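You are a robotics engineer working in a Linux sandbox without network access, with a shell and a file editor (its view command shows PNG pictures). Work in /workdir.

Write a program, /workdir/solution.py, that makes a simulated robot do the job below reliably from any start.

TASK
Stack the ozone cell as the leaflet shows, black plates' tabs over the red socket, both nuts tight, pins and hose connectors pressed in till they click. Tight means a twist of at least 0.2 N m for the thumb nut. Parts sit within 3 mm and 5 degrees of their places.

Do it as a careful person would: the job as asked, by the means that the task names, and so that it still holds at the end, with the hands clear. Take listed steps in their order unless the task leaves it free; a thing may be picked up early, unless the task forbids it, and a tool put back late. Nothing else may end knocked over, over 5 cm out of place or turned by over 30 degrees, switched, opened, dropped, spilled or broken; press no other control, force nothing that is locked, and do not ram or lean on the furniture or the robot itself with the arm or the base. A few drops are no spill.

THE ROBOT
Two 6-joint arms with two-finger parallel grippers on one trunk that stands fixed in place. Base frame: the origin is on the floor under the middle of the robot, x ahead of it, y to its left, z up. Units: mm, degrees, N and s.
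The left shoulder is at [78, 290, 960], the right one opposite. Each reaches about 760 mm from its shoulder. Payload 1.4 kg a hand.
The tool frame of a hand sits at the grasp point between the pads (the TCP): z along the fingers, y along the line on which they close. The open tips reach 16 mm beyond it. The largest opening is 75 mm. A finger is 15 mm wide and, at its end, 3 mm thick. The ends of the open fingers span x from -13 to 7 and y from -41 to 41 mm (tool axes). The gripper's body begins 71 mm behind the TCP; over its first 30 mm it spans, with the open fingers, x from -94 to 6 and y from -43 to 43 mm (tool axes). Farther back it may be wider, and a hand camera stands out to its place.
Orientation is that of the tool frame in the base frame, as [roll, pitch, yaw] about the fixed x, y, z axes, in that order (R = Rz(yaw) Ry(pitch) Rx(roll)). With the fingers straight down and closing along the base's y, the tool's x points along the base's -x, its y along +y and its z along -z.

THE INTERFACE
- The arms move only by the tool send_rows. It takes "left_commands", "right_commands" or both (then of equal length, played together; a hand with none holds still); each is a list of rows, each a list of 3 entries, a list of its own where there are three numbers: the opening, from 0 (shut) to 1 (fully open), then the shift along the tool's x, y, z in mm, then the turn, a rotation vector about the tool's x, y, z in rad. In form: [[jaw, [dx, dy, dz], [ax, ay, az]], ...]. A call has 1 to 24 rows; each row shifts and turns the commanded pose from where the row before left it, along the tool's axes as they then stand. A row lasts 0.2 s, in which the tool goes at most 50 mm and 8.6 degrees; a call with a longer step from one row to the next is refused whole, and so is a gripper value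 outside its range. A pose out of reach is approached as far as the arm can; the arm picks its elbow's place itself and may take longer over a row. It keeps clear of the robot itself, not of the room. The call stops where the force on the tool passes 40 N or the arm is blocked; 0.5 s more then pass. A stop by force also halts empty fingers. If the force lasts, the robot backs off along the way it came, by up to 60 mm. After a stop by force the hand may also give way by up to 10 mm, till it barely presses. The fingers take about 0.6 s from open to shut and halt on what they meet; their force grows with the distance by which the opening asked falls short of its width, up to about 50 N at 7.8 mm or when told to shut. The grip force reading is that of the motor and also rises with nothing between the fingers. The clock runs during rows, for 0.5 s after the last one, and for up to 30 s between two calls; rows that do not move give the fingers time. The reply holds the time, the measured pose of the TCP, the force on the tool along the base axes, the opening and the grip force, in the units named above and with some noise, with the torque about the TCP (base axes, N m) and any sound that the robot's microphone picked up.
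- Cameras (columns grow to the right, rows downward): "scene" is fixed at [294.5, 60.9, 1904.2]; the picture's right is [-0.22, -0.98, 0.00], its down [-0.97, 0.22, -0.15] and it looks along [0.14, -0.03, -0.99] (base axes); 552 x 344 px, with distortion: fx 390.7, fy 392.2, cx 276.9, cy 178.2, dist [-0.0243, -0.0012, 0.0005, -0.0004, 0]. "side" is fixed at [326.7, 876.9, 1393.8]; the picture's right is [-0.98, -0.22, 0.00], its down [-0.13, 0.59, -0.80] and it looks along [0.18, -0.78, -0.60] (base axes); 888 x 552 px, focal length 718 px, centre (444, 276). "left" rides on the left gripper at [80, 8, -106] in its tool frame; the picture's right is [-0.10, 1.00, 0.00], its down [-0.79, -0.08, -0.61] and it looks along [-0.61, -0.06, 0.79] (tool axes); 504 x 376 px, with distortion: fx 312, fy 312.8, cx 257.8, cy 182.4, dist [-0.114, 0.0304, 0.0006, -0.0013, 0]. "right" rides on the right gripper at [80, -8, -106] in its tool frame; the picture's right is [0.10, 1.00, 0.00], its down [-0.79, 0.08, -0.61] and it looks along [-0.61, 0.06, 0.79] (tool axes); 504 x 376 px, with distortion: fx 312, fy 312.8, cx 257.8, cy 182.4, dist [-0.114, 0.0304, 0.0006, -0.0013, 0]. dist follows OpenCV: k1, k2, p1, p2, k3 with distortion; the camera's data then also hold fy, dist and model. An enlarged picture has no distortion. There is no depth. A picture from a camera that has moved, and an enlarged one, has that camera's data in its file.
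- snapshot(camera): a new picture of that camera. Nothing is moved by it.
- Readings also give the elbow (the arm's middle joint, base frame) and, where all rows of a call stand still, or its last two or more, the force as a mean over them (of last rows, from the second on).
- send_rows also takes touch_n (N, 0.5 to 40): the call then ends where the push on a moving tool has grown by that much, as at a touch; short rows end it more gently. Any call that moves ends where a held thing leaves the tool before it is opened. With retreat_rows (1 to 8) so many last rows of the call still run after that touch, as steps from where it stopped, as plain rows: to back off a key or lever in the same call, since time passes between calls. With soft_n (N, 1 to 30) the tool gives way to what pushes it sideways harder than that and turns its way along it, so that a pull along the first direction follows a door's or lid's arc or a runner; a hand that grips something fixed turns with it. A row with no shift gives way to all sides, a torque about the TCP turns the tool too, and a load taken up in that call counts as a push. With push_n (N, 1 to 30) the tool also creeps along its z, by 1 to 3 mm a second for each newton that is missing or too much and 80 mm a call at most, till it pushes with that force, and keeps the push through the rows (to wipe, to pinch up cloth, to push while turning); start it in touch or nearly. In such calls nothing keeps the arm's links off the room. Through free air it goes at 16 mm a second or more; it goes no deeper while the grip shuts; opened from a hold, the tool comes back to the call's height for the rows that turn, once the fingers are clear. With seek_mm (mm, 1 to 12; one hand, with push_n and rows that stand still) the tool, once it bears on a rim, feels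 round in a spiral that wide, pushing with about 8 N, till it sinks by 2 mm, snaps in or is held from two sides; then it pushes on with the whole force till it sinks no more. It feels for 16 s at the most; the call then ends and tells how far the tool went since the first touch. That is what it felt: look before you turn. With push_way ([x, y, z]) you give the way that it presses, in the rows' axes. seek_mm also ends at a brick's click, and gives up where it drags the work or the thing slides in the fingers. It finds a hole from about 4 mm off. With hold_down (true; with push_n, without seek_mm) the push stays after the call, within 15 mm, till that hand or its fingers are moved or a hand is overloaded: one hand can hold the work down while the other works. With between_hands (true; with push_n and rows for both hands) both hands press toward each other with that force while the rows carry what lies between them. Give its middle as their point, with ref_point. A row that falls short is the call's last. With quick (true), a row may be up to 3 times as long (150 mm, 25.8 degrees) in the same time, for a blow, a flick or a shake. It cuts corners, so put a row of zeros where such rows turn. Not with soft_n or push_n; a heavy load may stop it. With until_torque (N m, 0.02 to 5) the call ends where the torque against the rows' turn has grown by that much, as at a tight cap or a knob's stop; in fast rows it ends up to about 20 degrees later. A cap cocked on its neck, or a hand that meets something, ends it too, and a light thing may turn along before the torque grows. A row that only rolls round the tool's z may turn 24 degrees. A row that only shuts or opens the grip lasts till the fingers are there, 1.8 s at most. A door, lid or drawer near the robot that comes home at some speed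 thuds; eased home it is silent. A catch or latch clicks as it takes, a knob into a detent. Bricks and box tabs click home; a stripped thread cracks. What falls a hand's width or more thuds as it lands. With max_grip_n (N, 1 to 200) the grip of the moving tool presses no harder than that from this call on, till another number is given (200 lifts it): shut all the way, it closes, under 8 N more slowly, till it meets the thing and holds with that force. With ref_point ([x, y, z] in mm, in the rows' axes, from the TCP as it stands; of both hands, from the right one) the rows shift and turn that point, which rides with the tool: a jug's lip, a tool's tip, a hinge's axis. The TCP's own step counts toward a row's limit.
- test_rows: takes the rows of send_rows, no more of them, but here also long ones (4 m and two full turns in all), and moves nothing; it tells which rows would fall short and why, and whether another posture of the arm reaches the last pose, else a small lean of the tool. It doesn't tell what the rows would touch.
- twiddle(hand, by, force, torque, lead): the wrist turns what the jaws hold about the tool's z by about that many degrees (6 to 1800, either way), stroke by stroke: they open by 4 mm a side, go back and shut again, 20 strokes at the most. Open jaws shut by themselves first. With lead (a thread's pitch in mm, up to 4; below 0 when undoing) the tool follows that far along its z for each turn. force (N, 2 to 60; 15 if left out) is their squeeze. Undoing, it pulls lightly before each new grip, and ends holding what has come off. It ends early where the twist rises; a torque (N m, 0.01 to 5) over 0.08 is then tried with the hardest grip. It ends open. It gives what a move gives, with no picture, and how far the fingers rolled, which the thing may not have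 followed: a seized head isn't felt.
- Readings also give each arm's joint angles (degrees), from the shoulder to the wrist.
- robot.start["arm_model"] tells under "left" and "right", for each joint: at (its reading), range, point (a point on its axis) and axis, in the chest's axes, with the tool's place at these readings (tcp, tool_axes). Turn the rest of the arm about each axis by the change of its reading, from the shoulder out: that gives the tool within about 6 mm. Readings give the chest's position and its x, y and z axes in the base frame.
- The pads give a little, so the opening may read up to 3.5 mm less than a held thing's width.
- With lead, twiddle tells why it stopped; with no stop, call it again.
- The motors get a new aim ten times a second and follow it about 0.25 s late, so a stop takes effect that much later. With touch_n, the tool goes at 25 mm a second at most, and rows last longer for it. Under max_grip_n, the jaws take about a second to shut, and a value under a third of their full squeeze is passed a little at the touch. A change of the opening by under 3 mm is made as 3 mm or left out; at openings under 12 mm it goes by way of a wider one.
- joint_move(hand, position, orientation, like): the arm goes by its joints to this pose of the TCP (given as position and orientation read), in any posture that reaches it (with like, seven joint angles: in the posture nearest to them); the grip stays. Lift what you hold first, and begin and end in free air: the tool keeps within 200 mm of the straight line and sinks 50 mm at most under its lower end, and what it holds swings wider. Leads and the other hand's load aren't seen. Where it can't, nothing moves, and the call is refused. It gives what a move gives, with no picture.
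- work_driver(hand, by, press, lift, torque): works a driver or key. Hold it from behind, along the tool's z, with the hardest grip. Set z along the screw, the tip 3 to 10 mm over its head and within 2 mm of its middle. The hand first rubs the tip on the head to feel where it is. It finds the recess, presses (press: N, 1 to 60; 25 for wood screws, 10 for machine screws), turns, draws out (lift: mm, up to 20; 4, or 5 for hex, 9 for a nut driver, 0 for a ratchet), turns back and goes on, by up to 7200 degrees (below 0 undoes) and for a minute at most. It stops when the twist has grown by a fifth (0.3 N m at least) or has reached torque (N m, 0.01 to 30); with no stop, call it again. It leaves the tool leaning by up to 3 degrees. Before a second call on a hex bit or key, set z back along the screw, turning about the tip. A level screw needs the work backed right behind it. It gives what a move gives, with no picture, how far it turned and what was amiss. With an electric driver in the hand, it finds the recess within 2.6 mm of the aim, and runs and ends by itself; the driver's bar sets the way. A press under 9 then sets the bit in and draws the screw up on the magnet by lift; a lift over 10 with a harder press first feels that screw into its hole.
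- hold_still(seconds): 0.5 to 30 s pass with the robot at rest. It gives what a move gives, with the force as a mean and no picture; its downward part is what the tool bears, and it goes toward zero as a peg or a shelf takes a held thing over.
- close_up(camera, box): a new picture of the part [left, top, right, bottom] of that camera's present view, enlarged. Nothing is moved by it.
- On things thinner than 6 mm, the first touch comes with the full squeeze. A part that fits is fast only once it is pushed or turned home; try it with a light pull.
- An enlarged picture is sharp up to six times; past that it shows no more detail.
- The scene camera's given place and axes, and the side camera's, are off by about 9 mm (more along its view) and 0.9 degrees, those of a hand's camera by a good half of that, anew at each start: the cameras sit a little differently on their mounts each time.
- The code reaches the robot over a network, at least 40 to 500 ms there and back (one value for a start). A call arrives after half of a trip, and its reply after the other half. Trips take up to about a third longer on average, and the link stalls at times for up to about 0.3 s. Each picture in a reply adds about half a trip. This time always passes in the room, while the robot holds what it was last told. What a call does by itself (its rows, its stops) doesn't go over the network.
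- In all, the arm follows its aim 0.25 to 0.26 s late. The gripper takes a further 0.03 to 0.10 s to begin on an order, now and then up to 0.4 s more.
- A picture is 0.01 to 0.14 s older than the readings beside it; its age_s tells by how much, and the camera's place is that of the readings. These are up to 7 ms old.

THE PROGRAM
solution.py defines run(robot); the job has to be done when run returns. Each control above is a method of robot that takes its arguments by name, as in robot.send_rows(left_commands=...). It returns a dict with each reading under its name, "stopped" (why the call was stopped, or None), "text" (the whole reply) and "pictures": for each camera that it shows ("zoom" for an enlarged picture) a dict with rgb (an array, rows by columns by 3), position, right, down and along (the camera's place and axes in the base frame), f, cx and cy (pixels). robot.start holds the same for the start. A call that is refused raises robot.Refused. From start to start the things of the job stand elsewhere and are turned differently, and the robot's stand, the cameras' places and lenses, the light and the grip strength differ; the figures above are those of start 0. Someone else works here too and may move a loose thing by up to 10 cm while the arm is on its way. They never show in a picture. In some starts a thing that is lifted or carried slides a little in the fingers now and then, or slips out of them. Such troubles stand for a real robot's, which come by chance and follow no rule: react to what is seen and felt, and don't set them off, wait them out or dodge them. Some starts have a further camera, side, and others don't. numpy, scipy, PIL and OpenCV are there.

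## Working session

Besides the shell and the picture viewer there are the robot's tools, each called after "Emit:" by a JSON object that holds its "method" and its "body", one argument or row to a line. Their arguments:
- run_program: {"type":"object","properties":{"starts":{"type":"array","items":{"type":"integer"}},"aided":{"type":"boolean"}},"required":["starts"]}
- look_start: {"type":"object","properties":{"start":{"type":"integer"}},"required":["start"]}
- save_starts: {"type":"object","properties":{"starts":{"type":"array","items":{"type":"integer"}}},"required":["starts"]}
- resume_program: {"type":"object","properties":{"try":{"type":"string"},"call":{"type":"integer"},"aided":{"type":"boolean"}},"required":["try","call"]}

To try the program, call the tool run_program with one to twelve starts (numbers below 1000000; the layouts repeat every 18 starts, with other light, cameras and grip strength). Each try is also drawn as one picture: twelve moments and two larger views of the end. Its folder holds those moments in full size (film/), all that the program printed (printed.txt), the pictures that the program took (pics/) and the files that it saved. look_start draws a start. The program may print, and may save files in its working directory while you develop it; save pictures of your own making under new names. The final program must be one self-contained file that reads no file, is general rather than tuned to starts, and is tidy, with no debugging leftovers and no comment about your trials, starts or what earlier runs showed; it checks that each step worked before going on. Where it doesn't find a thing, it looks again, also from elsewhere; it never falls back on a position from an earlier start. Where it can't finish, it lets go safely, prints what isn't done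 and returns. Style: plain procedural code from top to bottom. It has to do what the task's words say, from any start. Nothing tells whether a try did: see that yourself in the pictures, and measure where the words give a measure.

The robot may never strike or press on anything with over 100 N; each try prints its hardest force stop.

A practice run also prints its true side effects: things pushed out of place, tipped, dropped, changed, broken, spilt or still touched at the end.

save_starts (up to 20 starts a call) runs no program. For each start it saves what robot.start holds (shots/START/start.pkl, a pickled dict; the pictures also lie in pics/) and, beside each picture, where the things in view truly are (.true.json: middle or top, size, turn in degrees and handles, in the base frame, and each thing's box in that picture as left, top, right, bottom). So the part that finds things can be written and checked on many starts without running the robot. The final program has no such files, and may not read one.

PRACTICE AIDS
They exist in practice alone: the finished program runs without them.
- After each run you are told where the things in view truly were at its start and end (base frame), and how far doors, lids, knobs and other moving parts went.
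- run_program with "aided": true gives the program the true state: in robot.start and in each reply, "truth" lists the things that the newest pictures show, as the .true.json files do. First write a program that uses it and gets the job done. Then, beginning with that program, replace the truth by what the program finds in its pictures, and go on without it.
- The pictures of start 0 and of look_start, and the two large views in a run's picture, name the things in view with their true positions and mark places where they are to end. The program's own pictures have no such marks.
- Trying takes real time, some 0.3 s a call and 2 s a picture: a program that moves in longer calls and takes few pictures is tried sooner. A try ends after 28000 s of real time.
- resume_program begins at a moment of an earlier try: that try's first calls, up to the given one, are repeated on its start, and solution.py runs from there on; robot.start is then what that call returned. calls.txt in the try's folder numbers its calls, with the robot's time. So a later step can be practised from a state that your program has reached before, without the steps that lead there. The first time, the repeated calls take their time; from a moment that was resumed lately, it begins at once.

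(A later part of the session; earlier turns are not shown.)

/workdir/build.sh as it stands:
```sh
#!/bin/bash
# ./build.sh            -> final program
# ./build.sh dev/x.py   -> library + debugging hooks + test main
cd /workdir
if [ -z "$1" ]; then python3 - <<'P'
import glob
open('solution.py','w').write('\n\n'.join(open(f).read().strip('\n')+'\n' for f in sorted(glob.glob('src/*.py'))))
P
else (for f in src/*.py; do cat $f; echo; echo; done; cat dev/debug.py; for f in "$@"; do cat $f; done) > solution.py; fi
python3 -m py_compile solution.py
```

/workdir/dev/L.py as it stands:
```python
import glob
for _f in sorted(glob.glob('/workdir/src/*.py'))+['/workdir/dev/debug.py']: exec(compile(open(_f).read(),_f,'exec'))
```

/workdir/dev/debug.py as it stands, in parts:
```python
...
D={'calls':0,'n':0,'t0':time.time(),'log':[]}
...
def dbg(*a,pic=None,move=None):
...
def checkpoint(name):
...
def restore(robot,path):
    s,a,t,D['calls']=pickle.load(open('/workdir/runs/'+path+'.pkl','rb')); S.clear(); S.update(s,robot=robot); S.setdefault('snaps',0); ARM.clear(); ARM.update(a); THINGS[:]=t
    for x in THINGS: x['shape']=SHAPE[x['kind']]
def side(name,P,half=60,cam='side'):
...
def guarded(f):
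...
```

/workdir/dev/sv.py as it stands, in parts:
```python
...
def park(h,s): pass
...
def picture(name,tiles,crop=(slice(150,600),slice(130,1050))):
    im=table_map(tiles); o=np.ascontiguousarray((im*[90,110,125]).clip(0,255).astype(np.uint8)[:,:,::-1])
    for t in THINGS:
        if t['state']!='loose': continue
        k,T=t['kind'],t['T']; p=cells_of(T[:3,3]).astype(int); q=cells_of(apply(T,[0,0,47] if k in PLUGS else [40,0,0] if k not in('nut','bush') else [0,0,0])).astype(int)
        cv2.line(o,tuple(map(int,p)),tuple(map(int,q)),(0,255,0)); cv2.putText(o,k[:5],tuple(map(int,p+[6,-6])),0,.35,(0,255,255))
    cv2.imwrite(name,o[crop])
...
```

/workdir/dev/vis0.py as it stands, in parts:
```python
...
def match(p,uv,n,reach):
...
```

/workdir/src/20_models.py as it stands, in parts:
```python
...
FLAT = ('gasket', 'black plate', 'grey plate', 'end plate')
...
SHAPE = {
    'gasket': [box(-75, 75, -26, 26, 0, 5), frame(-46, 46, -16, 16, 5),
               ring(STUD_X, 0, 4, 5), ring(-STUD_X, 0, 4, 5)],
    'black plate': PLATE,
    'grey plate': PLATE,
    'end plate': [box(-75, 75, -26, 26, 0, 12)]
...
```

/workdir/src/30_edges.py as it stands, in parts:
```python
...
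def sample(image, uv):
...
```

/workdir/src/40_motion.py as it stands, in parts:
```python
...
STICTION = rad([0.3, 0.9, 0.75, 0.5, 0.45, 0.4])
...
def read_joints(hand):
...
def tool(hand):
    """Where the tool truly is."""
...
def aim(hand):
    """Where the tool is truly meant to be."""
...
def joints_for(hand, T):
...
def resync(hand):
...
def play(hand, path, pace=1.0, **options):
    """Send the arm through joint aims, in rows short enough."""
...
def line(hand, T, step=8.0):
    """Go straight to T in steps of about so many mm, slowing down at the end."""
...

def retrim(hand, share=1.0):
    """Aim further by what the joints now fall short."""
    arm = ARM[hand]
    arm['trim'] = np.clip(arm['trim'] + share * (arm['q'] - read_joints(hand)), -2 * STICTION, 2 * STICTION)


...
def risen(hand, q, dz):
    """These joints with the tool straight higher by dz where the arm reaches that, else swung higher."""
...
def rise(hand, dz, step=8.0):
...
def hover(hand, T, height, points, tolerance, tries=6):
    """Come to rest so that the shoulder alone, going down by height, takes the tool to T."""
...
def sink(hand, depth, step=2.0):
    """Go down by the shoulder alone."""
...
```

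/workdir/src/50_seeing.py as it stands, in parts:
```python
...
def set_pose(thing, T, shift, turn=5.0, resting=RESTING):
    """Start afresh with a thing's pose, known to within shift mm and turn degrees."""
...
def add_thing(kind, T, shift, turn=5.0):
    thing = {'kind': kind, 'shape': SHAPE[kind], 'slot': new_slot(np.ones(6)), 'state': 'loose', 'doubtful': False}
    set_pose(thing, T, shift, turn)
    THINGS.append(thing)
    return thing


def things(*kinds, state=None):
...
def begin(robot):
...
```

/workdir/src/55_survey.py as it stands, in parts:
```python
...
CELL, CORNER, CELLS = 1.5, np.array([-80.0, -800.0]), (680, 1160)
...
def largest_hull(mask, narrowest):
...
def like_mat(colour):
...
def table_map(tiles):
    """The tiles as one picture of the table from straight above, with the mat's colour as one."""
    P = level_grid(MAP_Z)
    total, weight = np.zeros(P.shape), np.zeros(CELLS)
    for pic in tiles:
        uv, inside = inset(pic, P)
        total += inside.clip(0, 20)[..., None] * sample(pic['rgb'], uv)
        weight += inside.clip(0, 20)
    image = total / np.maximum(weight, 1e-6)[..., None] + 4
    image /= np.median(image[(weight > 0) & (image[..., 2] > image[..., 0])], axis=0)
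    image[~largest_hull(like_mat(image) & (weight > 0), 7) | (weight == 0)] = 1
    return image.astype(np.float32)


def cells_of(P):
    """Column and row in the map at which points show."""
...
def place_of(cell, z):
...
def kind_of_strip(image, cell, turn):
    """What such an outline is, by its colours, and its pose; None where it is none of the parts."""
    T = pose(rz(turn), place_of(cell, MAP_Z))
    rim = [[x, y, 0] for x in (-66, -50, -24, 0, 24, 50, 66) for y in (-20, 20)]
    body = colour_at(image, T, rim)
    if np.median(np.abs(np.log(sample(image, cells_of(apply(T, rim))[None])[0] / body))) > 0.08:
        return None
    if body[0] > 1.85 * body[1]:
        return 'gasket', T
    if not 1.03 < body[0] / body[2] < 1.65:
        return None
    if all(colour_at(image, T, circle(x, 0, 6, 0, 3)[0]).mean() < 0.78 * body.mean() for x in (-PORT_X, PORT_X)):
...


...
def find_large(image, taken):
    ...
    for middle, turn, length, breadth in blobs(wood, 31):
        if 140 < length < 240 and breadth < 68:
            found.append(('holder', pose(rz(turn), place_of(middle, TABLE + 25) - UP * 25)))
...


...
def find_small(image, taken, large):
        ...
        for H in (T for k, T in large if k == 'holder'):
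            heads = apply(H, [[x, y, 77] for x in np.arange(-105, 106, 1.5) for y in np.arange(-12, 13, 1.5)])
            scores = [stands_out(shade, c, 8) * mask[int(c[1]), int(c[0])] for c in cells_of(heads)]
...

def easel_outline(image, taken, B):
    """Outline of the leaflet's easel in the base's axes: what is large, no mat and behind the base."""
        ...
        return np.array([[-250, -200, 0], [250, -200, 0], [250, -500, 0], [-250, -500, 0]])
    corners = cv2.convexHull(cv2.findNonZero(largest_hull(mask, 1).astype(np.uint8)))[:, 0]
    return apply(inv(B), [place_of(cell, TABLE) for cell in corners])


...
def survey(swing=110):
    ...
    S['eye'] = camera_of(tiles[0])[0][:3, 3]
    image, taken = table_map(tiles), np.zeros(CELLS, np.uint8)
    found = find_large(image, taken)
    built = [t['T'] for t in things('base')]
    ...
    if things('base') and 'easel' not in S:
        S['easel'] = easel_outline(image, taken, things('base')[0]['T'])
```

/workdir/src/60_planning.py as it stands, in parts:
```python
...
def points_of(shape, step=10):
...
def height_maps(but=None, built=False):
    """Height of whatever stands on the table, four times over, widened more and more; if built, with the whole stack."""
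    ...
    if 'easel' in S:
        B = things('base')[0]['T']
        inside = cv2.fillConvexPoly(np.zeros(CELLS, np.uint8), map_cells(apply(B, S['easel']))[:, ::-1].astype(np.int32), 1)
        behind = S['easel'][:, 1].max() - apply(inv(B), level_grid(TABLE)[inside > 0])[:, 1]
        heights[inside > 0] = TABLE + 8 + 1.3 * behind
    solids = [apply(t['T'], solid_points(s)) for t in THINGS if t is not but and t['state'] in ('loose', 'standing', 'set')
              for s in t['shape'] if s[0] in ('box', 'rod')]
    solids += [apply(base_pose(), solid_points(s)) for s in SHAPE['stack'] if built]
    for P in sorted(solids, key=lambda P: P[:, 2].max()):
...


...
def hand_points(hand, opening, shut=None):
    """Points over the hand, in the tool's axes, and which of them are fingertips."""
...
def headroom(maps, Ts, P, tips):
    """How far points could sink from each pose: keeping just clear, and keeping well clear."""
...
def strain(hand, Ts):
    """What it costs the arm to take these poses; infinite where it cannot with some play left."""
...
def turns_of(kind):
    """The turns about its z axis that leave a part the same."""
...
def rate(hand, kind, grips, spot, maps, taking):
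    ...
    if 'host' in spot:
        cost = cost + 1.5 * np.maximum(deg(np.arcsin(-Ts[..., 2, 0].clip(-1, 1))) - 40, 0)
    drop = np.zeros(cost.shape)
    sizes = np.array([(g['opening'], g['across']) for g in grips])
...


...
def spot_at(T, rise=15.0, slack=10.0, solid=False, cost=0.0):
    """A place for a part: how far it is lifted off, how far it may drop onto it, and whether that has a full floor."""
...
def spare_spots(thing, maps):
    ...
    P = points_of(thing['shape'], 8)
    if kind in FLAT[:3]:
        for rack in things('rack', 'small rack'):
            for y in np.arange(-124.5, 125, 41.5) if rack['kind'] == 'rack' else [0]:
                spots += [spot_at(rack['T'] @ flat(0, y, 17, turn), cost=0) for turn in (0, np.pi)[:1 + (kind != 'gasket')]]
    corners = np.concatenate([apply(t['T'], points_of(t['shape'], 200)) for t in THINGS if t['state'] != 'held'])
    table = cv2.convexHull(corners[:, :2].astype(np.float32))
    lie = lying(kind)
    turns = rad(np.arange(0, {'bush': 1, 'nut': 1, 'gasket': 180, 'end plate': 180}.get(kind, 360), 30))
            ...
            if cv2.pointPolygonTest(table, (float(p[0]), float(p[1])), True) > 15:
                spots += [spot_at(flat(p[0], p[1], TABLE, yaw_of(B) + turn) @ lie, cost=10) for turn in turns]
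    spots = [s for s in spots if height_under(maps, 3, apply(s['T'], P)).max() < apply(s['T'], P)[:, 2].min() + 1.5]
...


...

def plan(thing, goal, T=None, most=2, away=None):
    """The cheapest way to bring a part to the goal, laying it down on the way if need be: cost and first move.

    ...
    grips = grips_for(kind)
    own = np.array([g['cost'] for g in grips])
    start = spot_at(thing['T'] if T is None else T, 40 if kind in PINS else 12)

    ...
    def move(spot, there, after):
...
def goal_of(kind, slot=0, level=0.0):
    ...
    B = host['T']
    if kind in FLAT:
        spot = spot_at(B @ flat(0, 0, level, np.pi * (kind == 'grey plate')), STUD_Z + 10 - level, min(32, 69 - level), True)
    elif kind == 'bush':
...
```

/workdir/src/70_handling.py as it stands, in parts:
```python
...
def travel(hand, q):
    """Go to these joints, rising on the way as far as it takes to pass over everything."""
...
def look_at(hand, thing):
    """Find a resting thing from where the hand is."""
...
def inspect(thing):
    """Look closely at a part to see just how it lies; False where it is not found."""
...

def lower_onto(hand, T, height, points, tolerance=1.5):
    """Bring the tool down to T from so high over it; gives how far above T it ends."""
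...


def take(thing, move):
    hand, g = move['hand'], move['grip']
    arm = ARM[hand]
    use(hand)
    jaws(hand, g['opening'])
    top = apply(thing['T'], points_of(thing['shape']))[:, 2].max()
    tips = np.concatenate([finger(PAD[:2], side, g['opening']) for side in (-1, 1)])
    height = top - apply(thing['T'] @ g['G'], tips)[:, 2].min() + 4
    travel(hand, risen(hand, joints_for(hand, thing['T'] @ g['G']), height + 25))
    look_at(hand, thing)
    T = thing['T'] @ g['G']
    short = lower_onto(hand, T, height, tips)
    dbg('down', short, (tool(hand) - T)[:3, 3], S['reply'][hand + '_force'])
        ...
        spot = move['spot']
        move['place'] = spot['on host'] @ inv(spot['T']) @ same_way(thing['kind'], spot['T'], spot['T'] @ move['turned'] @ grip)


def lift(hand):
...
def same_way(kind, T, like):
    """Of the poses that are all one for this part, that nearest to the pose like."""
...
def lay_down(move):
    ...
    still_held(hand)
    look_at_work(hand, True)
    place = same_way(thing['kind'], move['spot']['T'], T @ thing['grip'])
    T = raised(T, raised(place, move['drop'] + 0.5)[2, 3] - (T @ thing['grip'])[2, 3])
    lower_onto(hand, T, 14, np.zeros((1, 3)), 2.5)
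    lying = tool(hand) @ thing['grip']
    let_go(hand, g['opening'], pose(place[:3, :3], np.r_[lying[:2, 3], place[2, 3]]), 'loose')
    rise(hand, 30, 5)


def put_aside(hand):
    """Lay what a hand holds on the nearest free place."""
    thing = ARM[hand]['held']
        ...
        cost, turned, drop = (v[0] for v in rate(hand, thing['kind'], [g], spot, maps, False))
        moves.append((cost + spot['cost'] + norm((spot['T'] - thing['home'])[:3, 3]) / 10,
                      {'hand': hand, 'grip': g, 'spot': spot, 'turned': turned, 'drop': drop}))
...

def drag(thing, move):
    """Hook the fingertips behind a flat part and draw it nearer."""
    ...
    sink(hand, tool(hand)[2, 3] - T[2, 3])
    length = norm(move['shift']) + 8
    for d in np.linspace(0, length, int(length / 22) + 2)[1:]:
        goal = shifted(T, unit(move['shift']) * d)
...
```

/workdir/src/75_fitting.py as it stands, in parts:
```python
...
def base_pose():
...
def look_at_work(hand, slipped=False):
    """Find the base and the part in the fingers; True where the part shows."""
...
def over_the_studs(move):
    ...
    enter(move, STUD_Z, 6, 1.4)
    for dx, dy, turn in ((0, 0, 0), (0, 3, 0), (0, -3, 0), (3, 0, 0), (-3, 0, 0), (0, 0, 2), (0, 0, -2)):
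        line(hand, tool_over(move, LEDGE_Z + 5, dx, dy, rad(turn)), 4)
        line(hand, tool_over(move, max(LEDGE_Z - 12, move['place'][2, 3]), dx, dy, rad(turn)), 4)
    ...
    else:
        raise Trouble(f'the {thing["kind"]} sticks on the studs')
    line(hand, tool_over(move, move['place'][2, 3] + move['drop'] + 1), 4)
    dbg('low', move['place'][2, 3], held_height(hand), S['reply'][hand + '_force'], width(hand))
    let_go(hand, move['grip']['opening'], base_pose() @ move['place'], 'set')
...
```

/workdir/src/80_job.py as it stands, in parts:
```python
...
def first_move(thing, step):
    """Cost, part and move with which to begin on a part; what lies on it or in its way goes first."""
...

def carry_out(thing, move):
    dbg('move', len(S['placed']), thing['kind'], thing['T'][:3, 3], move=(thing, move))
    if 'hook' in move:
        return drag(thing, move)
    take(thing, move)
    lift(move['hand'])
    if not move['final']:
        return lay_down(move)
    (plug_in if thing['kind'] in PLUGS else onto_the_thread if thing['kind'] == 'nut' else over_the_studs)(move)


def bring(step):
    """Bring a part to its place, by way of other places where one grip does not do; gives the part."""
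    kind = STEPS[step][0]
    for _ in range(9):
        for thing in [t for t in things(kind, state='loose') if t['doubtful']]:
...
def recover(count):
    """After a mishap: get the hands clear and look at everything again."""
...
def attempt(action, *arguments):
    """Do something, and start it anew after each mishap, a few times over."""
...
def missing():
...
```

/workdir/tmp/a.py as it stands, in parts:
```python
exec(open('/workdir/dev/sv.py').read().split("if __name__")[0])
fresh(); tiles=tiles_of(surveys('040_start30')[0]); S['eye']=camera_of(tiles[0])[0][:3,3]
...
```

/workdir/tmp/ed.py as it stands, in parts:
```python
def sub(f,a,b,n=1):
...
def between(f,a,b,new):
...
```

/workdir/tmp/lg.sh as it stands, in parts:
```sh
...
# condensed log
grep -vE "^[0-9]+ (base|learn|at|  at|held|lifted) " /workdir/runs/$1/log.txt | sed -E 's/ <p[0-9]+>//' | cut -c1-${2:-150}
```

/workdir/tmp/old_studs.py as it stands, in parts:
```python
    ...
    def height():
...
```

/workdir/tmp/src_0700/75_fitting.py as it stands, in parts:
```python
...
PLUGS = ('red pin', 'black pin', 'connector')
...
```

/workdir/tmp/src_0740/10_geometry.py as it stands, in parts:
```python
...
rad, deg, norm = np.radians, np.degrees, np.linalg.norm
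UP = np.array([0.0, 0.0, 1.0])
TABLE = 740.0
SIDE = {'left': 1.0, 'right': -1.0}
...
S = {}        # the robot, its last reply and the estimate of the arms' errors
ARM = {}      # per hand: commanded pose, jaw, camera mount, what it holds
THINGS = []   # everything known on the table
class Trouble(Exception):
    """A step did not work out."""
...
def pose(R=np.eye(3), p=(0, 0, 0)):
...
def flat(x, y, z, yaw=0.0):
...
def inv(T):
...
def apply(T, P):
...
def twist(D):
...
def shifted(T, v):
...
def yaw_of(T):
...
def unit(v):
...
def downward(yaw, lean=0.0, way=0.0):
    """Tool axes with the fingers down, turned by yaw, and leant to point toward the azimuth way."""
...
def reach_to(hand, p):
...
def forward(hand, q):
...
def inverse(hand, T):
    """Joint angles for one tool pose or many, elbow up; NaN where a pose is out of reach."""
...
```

View /workdir/tmp/v104.png

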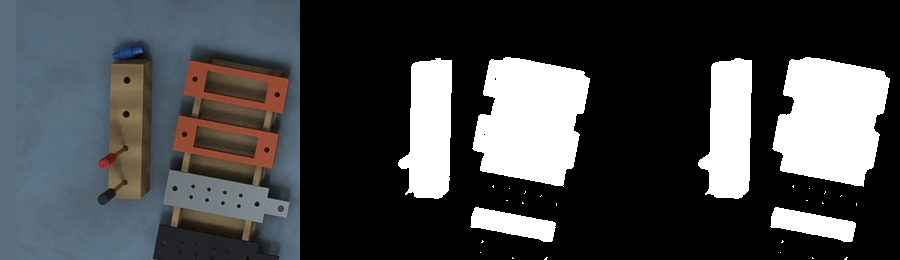

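```bash
cd /workdir && f() { grep -vE "^[0-9]+ (base|near|  at|at|tip|up|over|CK)" runs/040_start$1/log.txt | sed -E 's/ <p[0-9]+>//' | cut -c1-125; }; f 33 | sed -n '/move 15 black/,/move 16/p' | grep -E "move|look|down|TROU|left|press" | head -20; echo; f 23 | grep -B16 -A12 "has not clicked" | grep -v "^--" | cut -c1-110; echo; f 31 | grep -B10 "sticks on" | cut -c1-90
```

```text
744 move 15 black pin [634.2 -260. 746. ] r[w15 35/0>35/0 d0]
750 look black pin (0.92 130 8.36) [639.2 -264.7 745.9]
753 down 7.67 [2. 0.8 7.7] (0.80 -0.10 0.40)
753 TROUBLE the fingers do not get down beside the black pin
764 move 15 black pin [639.2 -264.7 745.9] r[w15 35/0>35/0 d0]
769 look black pin (0.90 133 1.44) [639.9 -264.6 745.9]
772 down 10.2 [2.2 0.5 10.2] (-0.10 -0.30 0.60)
772 TROUBLE the fingers do not get down beside the black pin
783 move 15 black pin [639.9 -264.6 745.9] r[w15 35/0>35/0 d0]
788 look black pin (0.93 134 2.01) [640.4 -265.1 745.9]
792 down 10.2 [2.9 0.6 10.2] (0.70 -0.10 0.50)
792 TROUBLE the fingers do not get down beside the black pin
803 move 15 black pin [640.4 -265.1 745.9] r[w15 35/0>35/0 d0]
808 look black pin (0.94 136 0.40) [640.6 -265. 745.9]
812 down -3.14 [0.1 0. -3.1] (-1.00 -0.30 0.00)
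838 left True [493.5 43.7 753.5] 
842 move 16 connector [376. 212.8 748. ] l[w16 45/0>-45/0 d0]

884 push 6 [21.2 1.8 63.7] tilt[0.2 -0.3] F[-0.6 -0.5 4.4]
885 push 10 [20.6 2.7 59.7] tilt[0.2 -0.5] F[0.4 0.7 9.9]
886 TEXT stopped in row 5 (right hand): the arm was blocked; the commanded pose is now the measured one
888 left False [554.8 14.1 807.4] 
888 press connector 40.5 r[w12 30/0>30/0 d0]
892 look connector (0.62 279 2.07) [556.1 14.3 807.4]
897 down -2.12 [-0.8 0.4 -2.1] (-1.50 -1.30 0.50)
898 gripped [21.1 4.3 67.4] tilt[0.2 -0.5] F[-1.4 1.2 2.5] 
899 push 4 [21.7 5.1 67.2] tilt[-0.1 0.2] F[0.8 -2.4 3. ]
900 push 8 [21.2 5.7 65.2] tilt[-0. 0.3] F[1.3 -2.4 5.8]
901 push 11 [21.5 6.3 63.5] tilt[0.1 0.1] F[0.9 -1.8 11.1]
902 push 14 [20.7 8.1 61.6] tilt[0.3 0.1] F[0. 1.9 11.6]
903 push 17 [20.2 8. 59.9] tilt[0.4 -0.1] F[0. 1.1 15.8]
904 push 20 [19.7 9.8 56.8] tilt[0.8 -0.4] F[-0.3 0.5 19. ]
905 TEXT stopped in row 5 (right hand): the arm was blocked; the commanded pose is now the measured one
907 left False [554.7 13.8 807.4] 
907 TROUBLE the connector has not clicked
916 press connector 40.5 r[w12 30/0>30/0 d0]
921 look connector (0.55 291 5.06) [555.5 14.8 808.9]
924 down -3.82 [-1.7 -0.4 -3.8] (0.00 0.40 -0.10)
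925 gripped [21.6 0.4 65.6] tilt[1.3 0.4] F[-0.6 -0.4 1.1] 
926 push 4 [19.8 0.2 64.8] tilt[0.2 0.4] F[0. 0.8 2.5]
927 push 8 [19.4 1.9 63.1] tilt[0.3 -0.1] F[-0.8 0.2 7. ]
928 push 11 [18.7 3.2 61.2] tilt[0.4 -0.4] F[-0.2 1.3 8.6]
929 push 14 [18.6 4. 59.4] tilt[0.5 -0.5] F[0.2 -0.5 14.1]
930 push 17 [17.7 5.1 57.2] tilt[0.4 -0.7] F[-0.1 2.2 16.4]
931 TEXT heard: snap
931 push 20 [17.7 6.1 49.4] tilt[0.7 -1. ] F[-0.1 1.1 20.5]
932 push 0 [20.5 0.3 57.8] tilt[-0.1 0.5] F[-2.6 3.2 2.5]

216 down -1.93 [-2. 0.5 -1.9] (-0.40 -1.40 0.50)
222 held black plate (0.66 0.66) 343 [-0.2 -0.1 -0.2 -0.3 0.1 0.1] 51.0
227 land 0 0.00 0.00 0.38 [0. 0.7 86.6] tilt[0. -0.7] F[-0.1 -0.4 0.3] 51.0
229 ledge 0 0 0 76.5 (0.20 -0.90 3.90)
231 ledge 0 3 0 76.6 (1.30 -0.70 5.60)
233 ledge 0 -3 0 75.5 (0.20 -1.60 5.50)
235 ledge 3 0 0 76.5 (2.80 -1.20 8.20)
237 ledge -3 0 0 76.5 (1.50 0.20 5.90)
239 ledge 0 0 2 76.5 (2.20 -1.10 6.60)
241 ledge 0 0 -2 76.5 (-0.80 -0.50 4.30)
241 TROUBLE the black plate sticks on the studs
```

```bash
cd /workdir && f() { grep -vE "^[0-9]+ (base|near|  at|at|tip|up|over|CK)" runs/040_start$1/log.txt | sed -E 's/ <p[0-9]+>//' | cut -c1-125; }; f 21 | awk '/move 1[45] /{n=0; delete a} {a[n++]=$0} /TROUBLE the pin/{for(i=0;i<n;i++) if (a[i]!~/push/) print a[i]; k=24} k>0{k--; if ($0!~/push/) print}' | cut -c1-100; grep -h "CK 1[3457] " runs/040_start21/log.txt
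```

```text
703 move 14 red pin [504. -378.6 745.9] r[w15 45/0>45/0 d0]
708 look red pin (0.85 134 1.60) [503.8 -377.5 745.9]
711 down -1.13 [-0.4 -1. -1.1] (0.10 1.10 -0.40)
718 held red pin (0.62 0.63) 182 [-0.9 0.2 -2. 0.1 0.9 -0.1] 13.6
719 held red pin (0.65 0.71) 181 [-1.1 0.1 2.9 0.1 0.9 0. ] 13.6
724 land 0 0.00 0.00 0.45 [96.9 1.3 37.1] tilt[0.5 -0.5] F[1. 1.3 0.8] 13.6
726 peck [98.5 0.6 21.8] tilt[0.3 -0.2] F[-1.6 0.1 0.7] 
728 peck [99.8 -1.8 23.2] tilt[-0.3 0.4] F[-1.6 0. 5.8] 
733 peck [98.1 -0.3 20.7] tilt[0.3 0.1] F[-2.3 1.8 2.2] 
738 peck [99.4 -1.1 23.3] tilt[0.2 0.1] F[-1.3 1.6 5.5] 
743 peck [97.6 -1.1 20.7] tilt[0.1 0.4] F[-1.4 1.3 4.3] 
748 peck [96.8 -2. 20.8] tilt[0.1 0.3] F[0.3 0.9 5.9] 
753 peck [98.6 -0.5 21.1] tilt[-0.1 0.2] F[-1.3 0.4 3.5] 
758 peck [99. -1.5 22.2] tilt[0.2 0. ] F[-0.4 0.9 4.5] 
763 peck [98.8 -0.4 20.6] tilt[0.1 0.2] F[-1.8 0.5 4.2] 
768 peck [100.6 -1.1 23.2] tilt[0. 0.2] F[-2.1 1.5 5.2] 
773 peck [97.3 -1.8 21. ] tilt[-0.2 0.7] F[-0.9 0. 3. ] 
778 peck [96.9 -2.8 20.7] tilt[-0. -0.] F[-1.3 1.8 4.5] 
783 peck [98.4 -1.1 21. ] tilt[-0.2 0.4] F[-0.3 0.7 3.1] 
788 peck [100.1 -2.4 23.2] tilt[0.1 0.1] F[-1.9 3.2 4.2] 
793 peck [99.8 -0.7 20.1] tilt[0.2 0.5] F[0.3 -1. 4.9] 
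796 TROUBLE the pin does not find its socket
796 TROUBLE the pin does not find its socket
801 held red pin (0.80 0.81) 146 [0.5 -0.2 1.3 -0.3 -0.4 0.3] 13.6
802 held red pin (0.86 0.86) 197 [-1. 0. 0.4 0. 1.1 0. ] 13.6
818 move 14 red pin [422.5 -120.8 742.9] l[w15 41/0>-45/0 d0]
823 look red pin (0.69 166 0.93) [420.3 -121.9 742.8]
826 down 0.62 [0.1 0.1 0.6] (-1.70 2.30 3.60)
834 held red pin (0.89 0.90) 143 [-1. 0.1 0.8 -0.1 -4.3 0. ] 13.2
835 held red pin (0.93 0.93) 126 [-0.1 0. 0.1 0. 0. 0. ] 13.2
842 land 0 0.00 0.00 0.46 [99. 2. 37.3] tilt[0.2 -0.6] F[-1.2 1. -0.4] 13.2
844 peck [98.9 -0.4 22.6] tilt[0.3 -0.1] F[1. 0.2 0.6] 
846 peck [97.6 -0.2 15.5] tilt[0.7 0. ] F[0.5 0.6 0.5] 
852 left False [499.4 138.2 754.3] 
852 press red pin 3.25 l[w15 10/0>10/0 d0]
856 look red pin (0.82 120 0.84) [499.9 138.7 753.9]
860 down -4.52 [-2.6 0.1 -4.5] (0.20 -0.60 0.30)
861 gripped [100.5 0.9 10.9] tilt[0.3 0.1] F[-0.8 0.5 1.1] 
865 TEXT heard: snap
697 CK 13 clock 2115.2 real 2045
868 CK 14 clock 2591.1 real 2620
908 CK 15 clock 2712.4 real 2716
1051 CK 17 clock 3133.5 real 3161
```

```bash
cd /workdir && python3 - <<'P'
import sys; sys.path.insert(0,'tmp')
from ed import *
f='src/40_motion.py'
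sub(f,'''def retrim(hand, share=1.0):
    """Aim further by what the joints now fall short."""
    arm = ARM[hand]
    arm['trim'] = np.clip(arm['trim'] + share * (arm['q'] - read_joints(hand)), -2 * STICTION, 2 * STICTION)''','''def retrim(hand, share=1.0, most=2 * STICTION):
    """Aim further by what the joints now fall short."""
    arm = ARM[hand]
    arm['trim'] = np.clip(arm['trim'] + share * (arm['q'] - read_joints(hand)), -most, most)''')
f='src/70_handling.py'
between(f,'def lower_onto','def take','''def off_pads(T):
    """The steepest way up that lies in the plane of the pads, per mm of height."""
    way = UP - T[:3, 1] * T[2, 1]
    return way / way[2]


def lower_onto(hand, T, height, points, tolerance=1.5):
    """Bring the tool down to T from so high over it; gives how far above T it ends."""
    hover(hand, shifted(T, off_pads(T) * (height - 3)), 3, points, tolerance, tries=4)
    line(hand, T, 3)
    for _ in range(4):
        short = tool(hand)[2, 3] - T[2, 3]
        if short < 0.8 or S['reply'][hand + '_force'][2] > 5:
            break
        sink(hand, min(short + 0.3, 6), 1)
    return tool(hand)[2, 3] - T[2, 3]


''')
sub(f,'''def take(thing, move):
    hand, g = move['hand'], move['grip']
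    arm = ARM[hand]
''','''def take(thing, move):
    """Grip a part; False, with nothing touched, where it turns out to lie so differently that the move needs planning anew."""
    hand, g = move['hand'], move['grip']
    arm, planned = ARM[hand], thing['T'] @ g['G']
''')
sub(f,'''    height = top - apply(thing['T'] @ g['G'], tips)[:, 2].min() + 4
    travel(hand, risen(hand, joints_for(hand, thing['T'] @ g['G']), height + 25))
    look_at(hand, thing)
    T = thing['T'] @ g['G']
''','''    height = top - apply(planned, tips)[:, 2].min() + 4
    travel(hand, risen(hand, joints_for(hand, shifted(planned, (off_pads(planned) - UP) * height)), height + 25))
    look_at(hand, thing)
    T = thing['T'] @ g['G']
    if norm((T - planned)[:3, 3]) > 4 and thing['state'] == 'loose' and not can_take(thing, hand, g):
        return False
''')
sub(f,'''        move['place'] = spot['on host'] @ inv(spot['T']) @ same_way(thing['kind'], spot['T'], spot['T'] @ move['turned'] @ grip)
''','''        move['place'] = spot['on host'] @ inv(spot['T']) @ same_way(thing['kind'], spot['T'], spot['T'] @ move['turned'] @ grip)
    return True
''')
sub(f,'''def take(thing, move):''','''def can_take(thing, hand, g):
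    T = (thing['T'] @ g['G'])[None]
    room = headroom(height_maps(thing), T, *hand_points(hand, g['opening'], g['across']))[0, 0]
    return room > -2.5 and np.isfinite(strain(hand, T)[0])


def take(thing, move):''')
sub(f,'''place[2, 3]]), 'loose')
    rise(hand, 30, 5)''','''place[2, 3]]), 'loose')
    if abs(T[2, 1]) > 0.2:
        line(hand, shifted(T, off_pads(T) * 18), 4)
    rise(hand, 30, 5)''')
sub(f,'''    """Lay what a hand holds on the nearest free place."""''','''    """Lay what a hand holds on a free place where it is easy to reach."""''')
sub(f,'''norm((spot['T'] - thing['home'])[:3, 3]) / 10,''','''abs(reach_to(hand, spot['T'][:3, 3]) - 400) / 5,''')
between(f,'''    length = norm(move['shift']) + 8
''',None,'''    way, length = unit(move['shift']), norm(move['shift']) + 8
    for d in np.r_[13, 20, np.linspace(30, length, int(length / 22) + 1)]:
        goal = shifted(T, way * d)
        line(hand, goal, 4)
        dbg('drag', d, (tool(hand) - goal)[:3, 3], S['reply'][hand + '_force'])
        retrim(hand, 0.8, rad(4))
    drawn = (tool(hand) - T)[:3, 3] @ way - 8
    ARM[hand]['trim'] /= 2
    line(hand, shifted(aim(hand), UP * 8 - way * 8), 4)
    ARM[hand]['trim'] = np.zeros(6)
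    rise(hand, 30)
    set_pose(thing, shifted(thing['T'], way * drawn), 6, 4)
''')
f='src/60_planning.py'
sub(f,'''        cost = cost + 1.5 * np.maximum(deg(np.arcsin(-Ts[..., 2, 0].clip(-1, 1))) - 40, 0)
''','''        # With its side of the hand low, the camera sees a part edge-on and can't tell how far off it is.
        lean = deg(np.arcsin(-Ts[..., 2, 0].clip(-1, 1)))
        cost = cost + (8 * np.maximum(lean - 30, 0) if kind in ('nut', 'bush') else 1.5 * np.maximum(lean - 40, 0))
''')
sub(f,'''    if kind in FLAT[:3]:
        for rack in things('rack', 'small rack'):''','''    if kind in FLAT:
        for rack in things('rack', 'small rack'):''')
sub(f,'''for turn in (0, np.pi)[:1 + (kind != 'gasket')]]''','''for turn in (0, np.pi)[:3 - len(turns_of(kind))]]''')
sub(f,'''spot_at(rack['T'] @ flat(0, y, 17, turn), cost=0)''','''spot_at(rack['T'] @ flat(0, y, 17, turn))''')
sub(f,'''    corners = np.concatenate([apply(t['T'], points_of(t['shape'], 200)) for t in THINGS if t['state'] != 'held'])
    table = cv2.convexHull(corners[:, :2].astype(np.float32))
''','')
sub(f,'''    B = things('base')[0]['T']
    for x in range(-360, 361, 45):
        for y in range(-160, 241, 40):
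            p = apply(B, [x, y, 0])
            if cv2.pointPolygonTest(table, (float(p[0]), float(p[1])), True) > 15:
                spots += [spot_at(flat(p[0], p[1], TABLE, yaw_of(B) + turn) @ lie, cost=10) for turn in turns]
''','''    B = base_pose()
    for x in range(-495, 496, 45):
        for y in range(-160, 241, 40):
            p = apply(B, [x, y, 0])
            if cv2.pointPolygonTest(S['mat'], (x, y), True) > (85 if kind in FLAT else 50):
                spots += [spot_at(flat(p[0], p[1], TABLE, yaw_of(B) + turn) @ lie, solid=True, cost=10) for turn in turns]
''')
sub(f,'''@ lie, solid=True, cost=10)''','''@ lie, cost=10)''')
sub(f,'''    own = np.array([g['cost'] for g in grips])
    start =''','''    own = np.array([[g['cost'] + 50 * max(failures(thing, hand, g) - 1, 0) for g in grips] for hand in SIDE])
    start =''')
sub(f,'''def plan(thing, goal''','''def failures(thing, hand, g):
    """How often a move with much the same grip has gone wrong for this part."""
    return sum(m['hand'] == hand and m['grip']['across'] == g['across'] and m['grip']['G'][2, :3] @ g['G'][2, :3] > 0.98
               for m in thing['failed'] if 'grip' in m)


def plan(thing, goal''')
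f='src/50_seeing.py'
sub(f,''''state': 'loose', 'doubtful': False}''',''''state': 'loose', 'doubtful': False,
             'failed': []}''')
f='src/55_survey.py'
sub(f,"if 140 < length < 240 and breadth < 68:","if 150 < length < 245 and breadth < 90:")
sub(f,"for y in np.arange(-12, 13, 1.5)]","for y in np.arange(-18, 19, 1.5)]")
sub(f,"np.log(sample(image, cells_of(apply(T, rim))[None])[0] / body)","np.log(sample(image, cells_of(apply(T, rim))[None])[0] / body + 1e-6)")
sub(f,'''    """The tiles as one picture of the table from straight above, with the mat's colour as one."""''','''    """The tiles as one picture of the table from straight above, with the mat's colour as one; and where the mat is."""''')
sub(f,'''    image[~largest_hull(like_mat(image) & (weight > 0), 7) | (weight == 0)] = 1
    return image.astype(np.float32)''','''    mat = largest_hull(like_mat(image) & (weight > 0), 7) & (weight > 0)
    image[~mat] = 1
    return image.astype(np.float32), mat''')
sub(f,"    image, taken = table_map(tiles), np.zeros(CELLS, np.uint8)\n","    (image, mat), taken = table_map(tiles), np.zeros(CELLS, np.uint8)\n")
sub(f,'''    corners = cv2.convexHull(cv2.findNonZero(largest_hull(mask, 1).astype(np.uint8)))[:, 0]
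    return apply(inv(B), [place_of(cell, TABLE) for cell in corners])
''','''    return outline_on(B, mask)
''')
sub(f,'''def easel_outline''','''def outline_on(B, mask):
    """The outline of the largest patch of a mask on the table, in the axes B."""
    corners = cv2.convexHull(cv2.findNonZero(largest_hull(mask, 1).astype(np.uint8)))[:, 0]
    return apply(inv(B), [place_of(cell, TABLE) for cell in corners])


def easel_outline''')
sub(f,'''        S['easel'] = easel_outline(image, taken, things('base')[0]['T'])''','''        S['easel'] = easel_outline(image, taken, base_pose())
        S['mat'] = outline_on(base_pose(), mat)[:, :2].astype(np.float32)''')
f='src/75_fitting.py'
sub(f,'''    for dx, dy, turn in ((0, 0, 0), (0, 3, 0), (0, -3, 0), (3, 0, 0), (-3, 0, 0), (0, 0, 2), (0, 0, -2)):
''','''    shifts = [(0, 0, 0), (0, 3, 0), (0, -3, 0), (3, 0, 0), (-3, 0, 0), (0, 0, 2), (0, 0, -2)]
    for dx, dy, turn in shifts + [(dx * 1.7, dy * 1.7, turn * 1.7) for dx, dy, turn in shifts]:
''')
sub(f,'''            break
    else:
        raise Trouble(f'the {thing["kind"]} sticks on the studs')''','''            break
        if dy:
            look_at_work(hand, True)
    else:
        raise Trouble(f'the {thing["kind"]} sticks on the studs')''')
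f='src/80_job.py'
between(f,'def carry_out','def bring','''def carry_out(thing, move):
    dbg('move', len(S['placed']), thing['kind'], thing['T'][:3, 3], move=(thing, move))
    thing['failed'].append(move)
    if 'hook' in move:
        drag(thing, move)
    elif take(thing, move):
        lift(move['hand'])
        if not move['final']:
            lay_down(move)
        else:
            (plug_in if thing['kind'] in PLUGS else onto_the_thread if thing['kind'] == 'nut' else over_the_studs)(move)
    thing['failed'].pop()


''')
sub('dev/sv.py',"im=table_map(tiles);","im=table_map(tiles)[0];")
sub('dev/debug.py',"for x in THINGS: x['shape']=SHAPE[x['kind']]","for x in THINGS: x['shape']=SHAPE[x['kind']]; x.setdefault('failed',[])")
P
cat dev/v1.py | cut -c1-200; sed -n 12,30p dev/o6.py | cut -c1-200
```

```text
exec(open('/workdir/dev/o6.py').read().split("if __name__=='__main__':\n  for s in SS:\n    t0")[0])
for s in SS:
    world(s); c=collections.Counter(t['kind'] for t in THINGS); print(s,{k:c[k]-n for k,n in dict(NEEDED,**FURNITURE).items() if c[k]!=n},end='; ')
    tiles=load_survey(s); im=table_map(tiles)
    for h in SIDE: ARM[h]={'slot':new_slot(np.r_[FIXED_SD,DRIFT_SD,6,6,6]),'held':None}
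    survey()
    o=np.ascontiguousarray((im*[90,110,125]).clip(0,255).astype(np.uint8)[:,:,::-1])
    for t in THINGS:
        for sh in t['shape'][:1] if t['kind'] not in PLUGS+('nut',) else t['shape']:
            P=solid_points(sh)
            if len(P): cv2.polylines(o,[cv2.convexHull(cells_of(apply(t['T'],P)).round().astype(np.int32))],True,(0,255,0))
    cv2.imwrite(f'tmp/v{s:02d}.png',o[600:190:-1,980:140:-1])
    M=cv2.estimateAffinePartial2D(A[:,:2].copy(),Bp[:,:2].copy(),method=cv2.LMEDS)[0]; a=np.arctan2(M[1,0],M[0,0])
    for t in THINGS:
        t['T']=pose(rz(a)@t['T'][:3,:3],np.r_[M@np.r_[t['T'][:2,3],1],t['T'][2,3]])
    pickle.dump((dict(S),THINGS,ARM),open(f'tmp/w{s}.pkl','wb'))
if __name__=='__main__':
  for s in SS:
    t0=time.time(); world(s); c=collections.Counter(t['kind'] for t in THINGS)
    er=[]
    for t in truth(s):
        k={'spacer bush':'bush','thumb nut':'nut','hose connector':'connector','red terminal pin':'red pin','end plate':'end plate'}.get(t['name'])
        if k=='connector': er.append('yaw%d'%t['yaw'])
        if k and things(k): er.append('%s %.0f'%(k[:3],min(norm((middle_of(k,u['T'])-t['centre'])[:2]) for u in things(k))))
    print(s,'%.0fs'%(time.time()-t0),{k:c[k] for k,n in dict(NEEDED,**FURNITURE).items() if c[k]!=n},*er,[(middle_of('connector',u['T']),round(deg(np.arctan2(*u['T'][1::-1,2])))) for u in things('conn
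    m=height_maps()[0]; cv2.imwrite(f'tmp/h{s:02d}.png',((m-730)*3).clip(0,255).astype(np.uint8)[600:100:-1,1100:130:-1])
```

```bash
cd /workdir && cat > dev/t1.py <<'P'
D["limit"]=420; D["real"]=700
def rows_for(hand,path):
    T=ARM[hand]['sent']; rows=[]
    for q in path:
        U=forward(hand,q); m=twist(inv(T)@U); rows.append([1.0,m[:3].tolist(),m[3:].tolist()]); T=U
    return rows
def probe(robot):
    out=[]; hand='right'; q0=ARM[hand]['q']
    def ask(tag,q,then=()):
        path=[q0+(q-q0)*k/6 for k in range(1,7)]+list(then)
        try: r=robot.test_rows(right_commands=rows_for(hand,path))['text']
        except robot.Refused as e: r='REFUSED %s'%e
        out.append((tag,r))
    ask('case',rad([53.3,33.4,122.6,17,48.4,0]),[rad([53.3,33.4,122.6,17,48.4,a]) for a in range(10,111,10)])
    for q4 in (-40,0,20,45,75):
        for q5 in (-75,-50,-25,0,25,50,75):
            for sg in (1,-1):
                ask((q4,q5,sg),rad([0,20,100,q4,q5,0]),[rad([0,20,100,q4,q5,sg*a]) for a in range(10,111,10)])
    rs=np.random.RandomState(1)
    for k in range(140):
        for _ in range(200):
            p=np.array([rs.uniform(230,420),rs.uniform(-300,250),rs.uniform(750,860)]); T=pose(downward(rs.uniform(-3.14,3.14),rs.uniform(0,1),rs.uniform(-3.14,3.14)),p)
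            if np.isfinite(strain(hand,T)): break
        q=inverse(hand,T); ask(('r',q),q)
    pickle.dump(out,open('probe.pkl','wb'))
    for q in ([53.3,10,112,17,48.4,0],[53.3,20,118,17,48.4,76.6],[53.3,25,120,17,48.4,76.6],[0,0,100,70,0,0]):
        play(hand,[rad(q)]*3); dbg('real',q,deg(read_joints(hand)),'|'.join(l for l in S['reply']['text'].split('\n') if not re.match(r'(left|right)_|chest|clock',l))[:400])
    resync(hand)
import re
def main(robot):
    begin(robot); S['views']={k:{a:b for a,b in v.items() if a!='rgb'} for k,v in robot.start['pictures'].items()}
    attempt(look_round); checkpoint('start'); dbg('missing',missing(),len(THINGS))
    far=lambda t:min(reach_to(h,t['T'][:3,3]) for h in SIDE)
    B=base_pose()[:3,3]
    if B[0]>530 and B[1]>60: attempt(fetch_from_behind)
    todo=[(t,k) for kind,k in (('gasket',8),('grey plate',7),('black plate',5),('connector',16)) for t in sorted(things(kind),key=far)[-1:]]
    for t,k in todo[:1]+todo[3:]:
        def one():
            for _ in range(2):
                if t['doubtful']: inspect(t)
                c,th,m=first_move(t,k)
                if m is None: inspect(th); continue
                if np.isfinite(c) and not m.get('final'): carry_out(th,m); inspect(th)
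                break
        try: one()
        except Trouble as e: dbg('TROUBLE',e); recover(1)
    if B[0]>530 and B[1]>60:
        for h in SIDE: park(h)
        checkpoint('end'); probe(robot)
run=guarded(main)
P
./build.sh dev/t1.py; sed -i 's/im=table_map(tiles)$/im=table_map(tiles)[0]/' dev/v1.py; timeout 250 python3 dev/sv.py 040_start{18,19,21,23,24,25,27,30,31,33} | tr '\n' ' '
```

```text
040_start18 [{}] 040_start19 [{}] 040_start21 [{}] 040_start23 [{}] 040_start24 [{}] 040_start25 [{}] 040_start27 [{}] 040_start30 [{}] 040_start31 [{}] 040_start33 [{}] 
```

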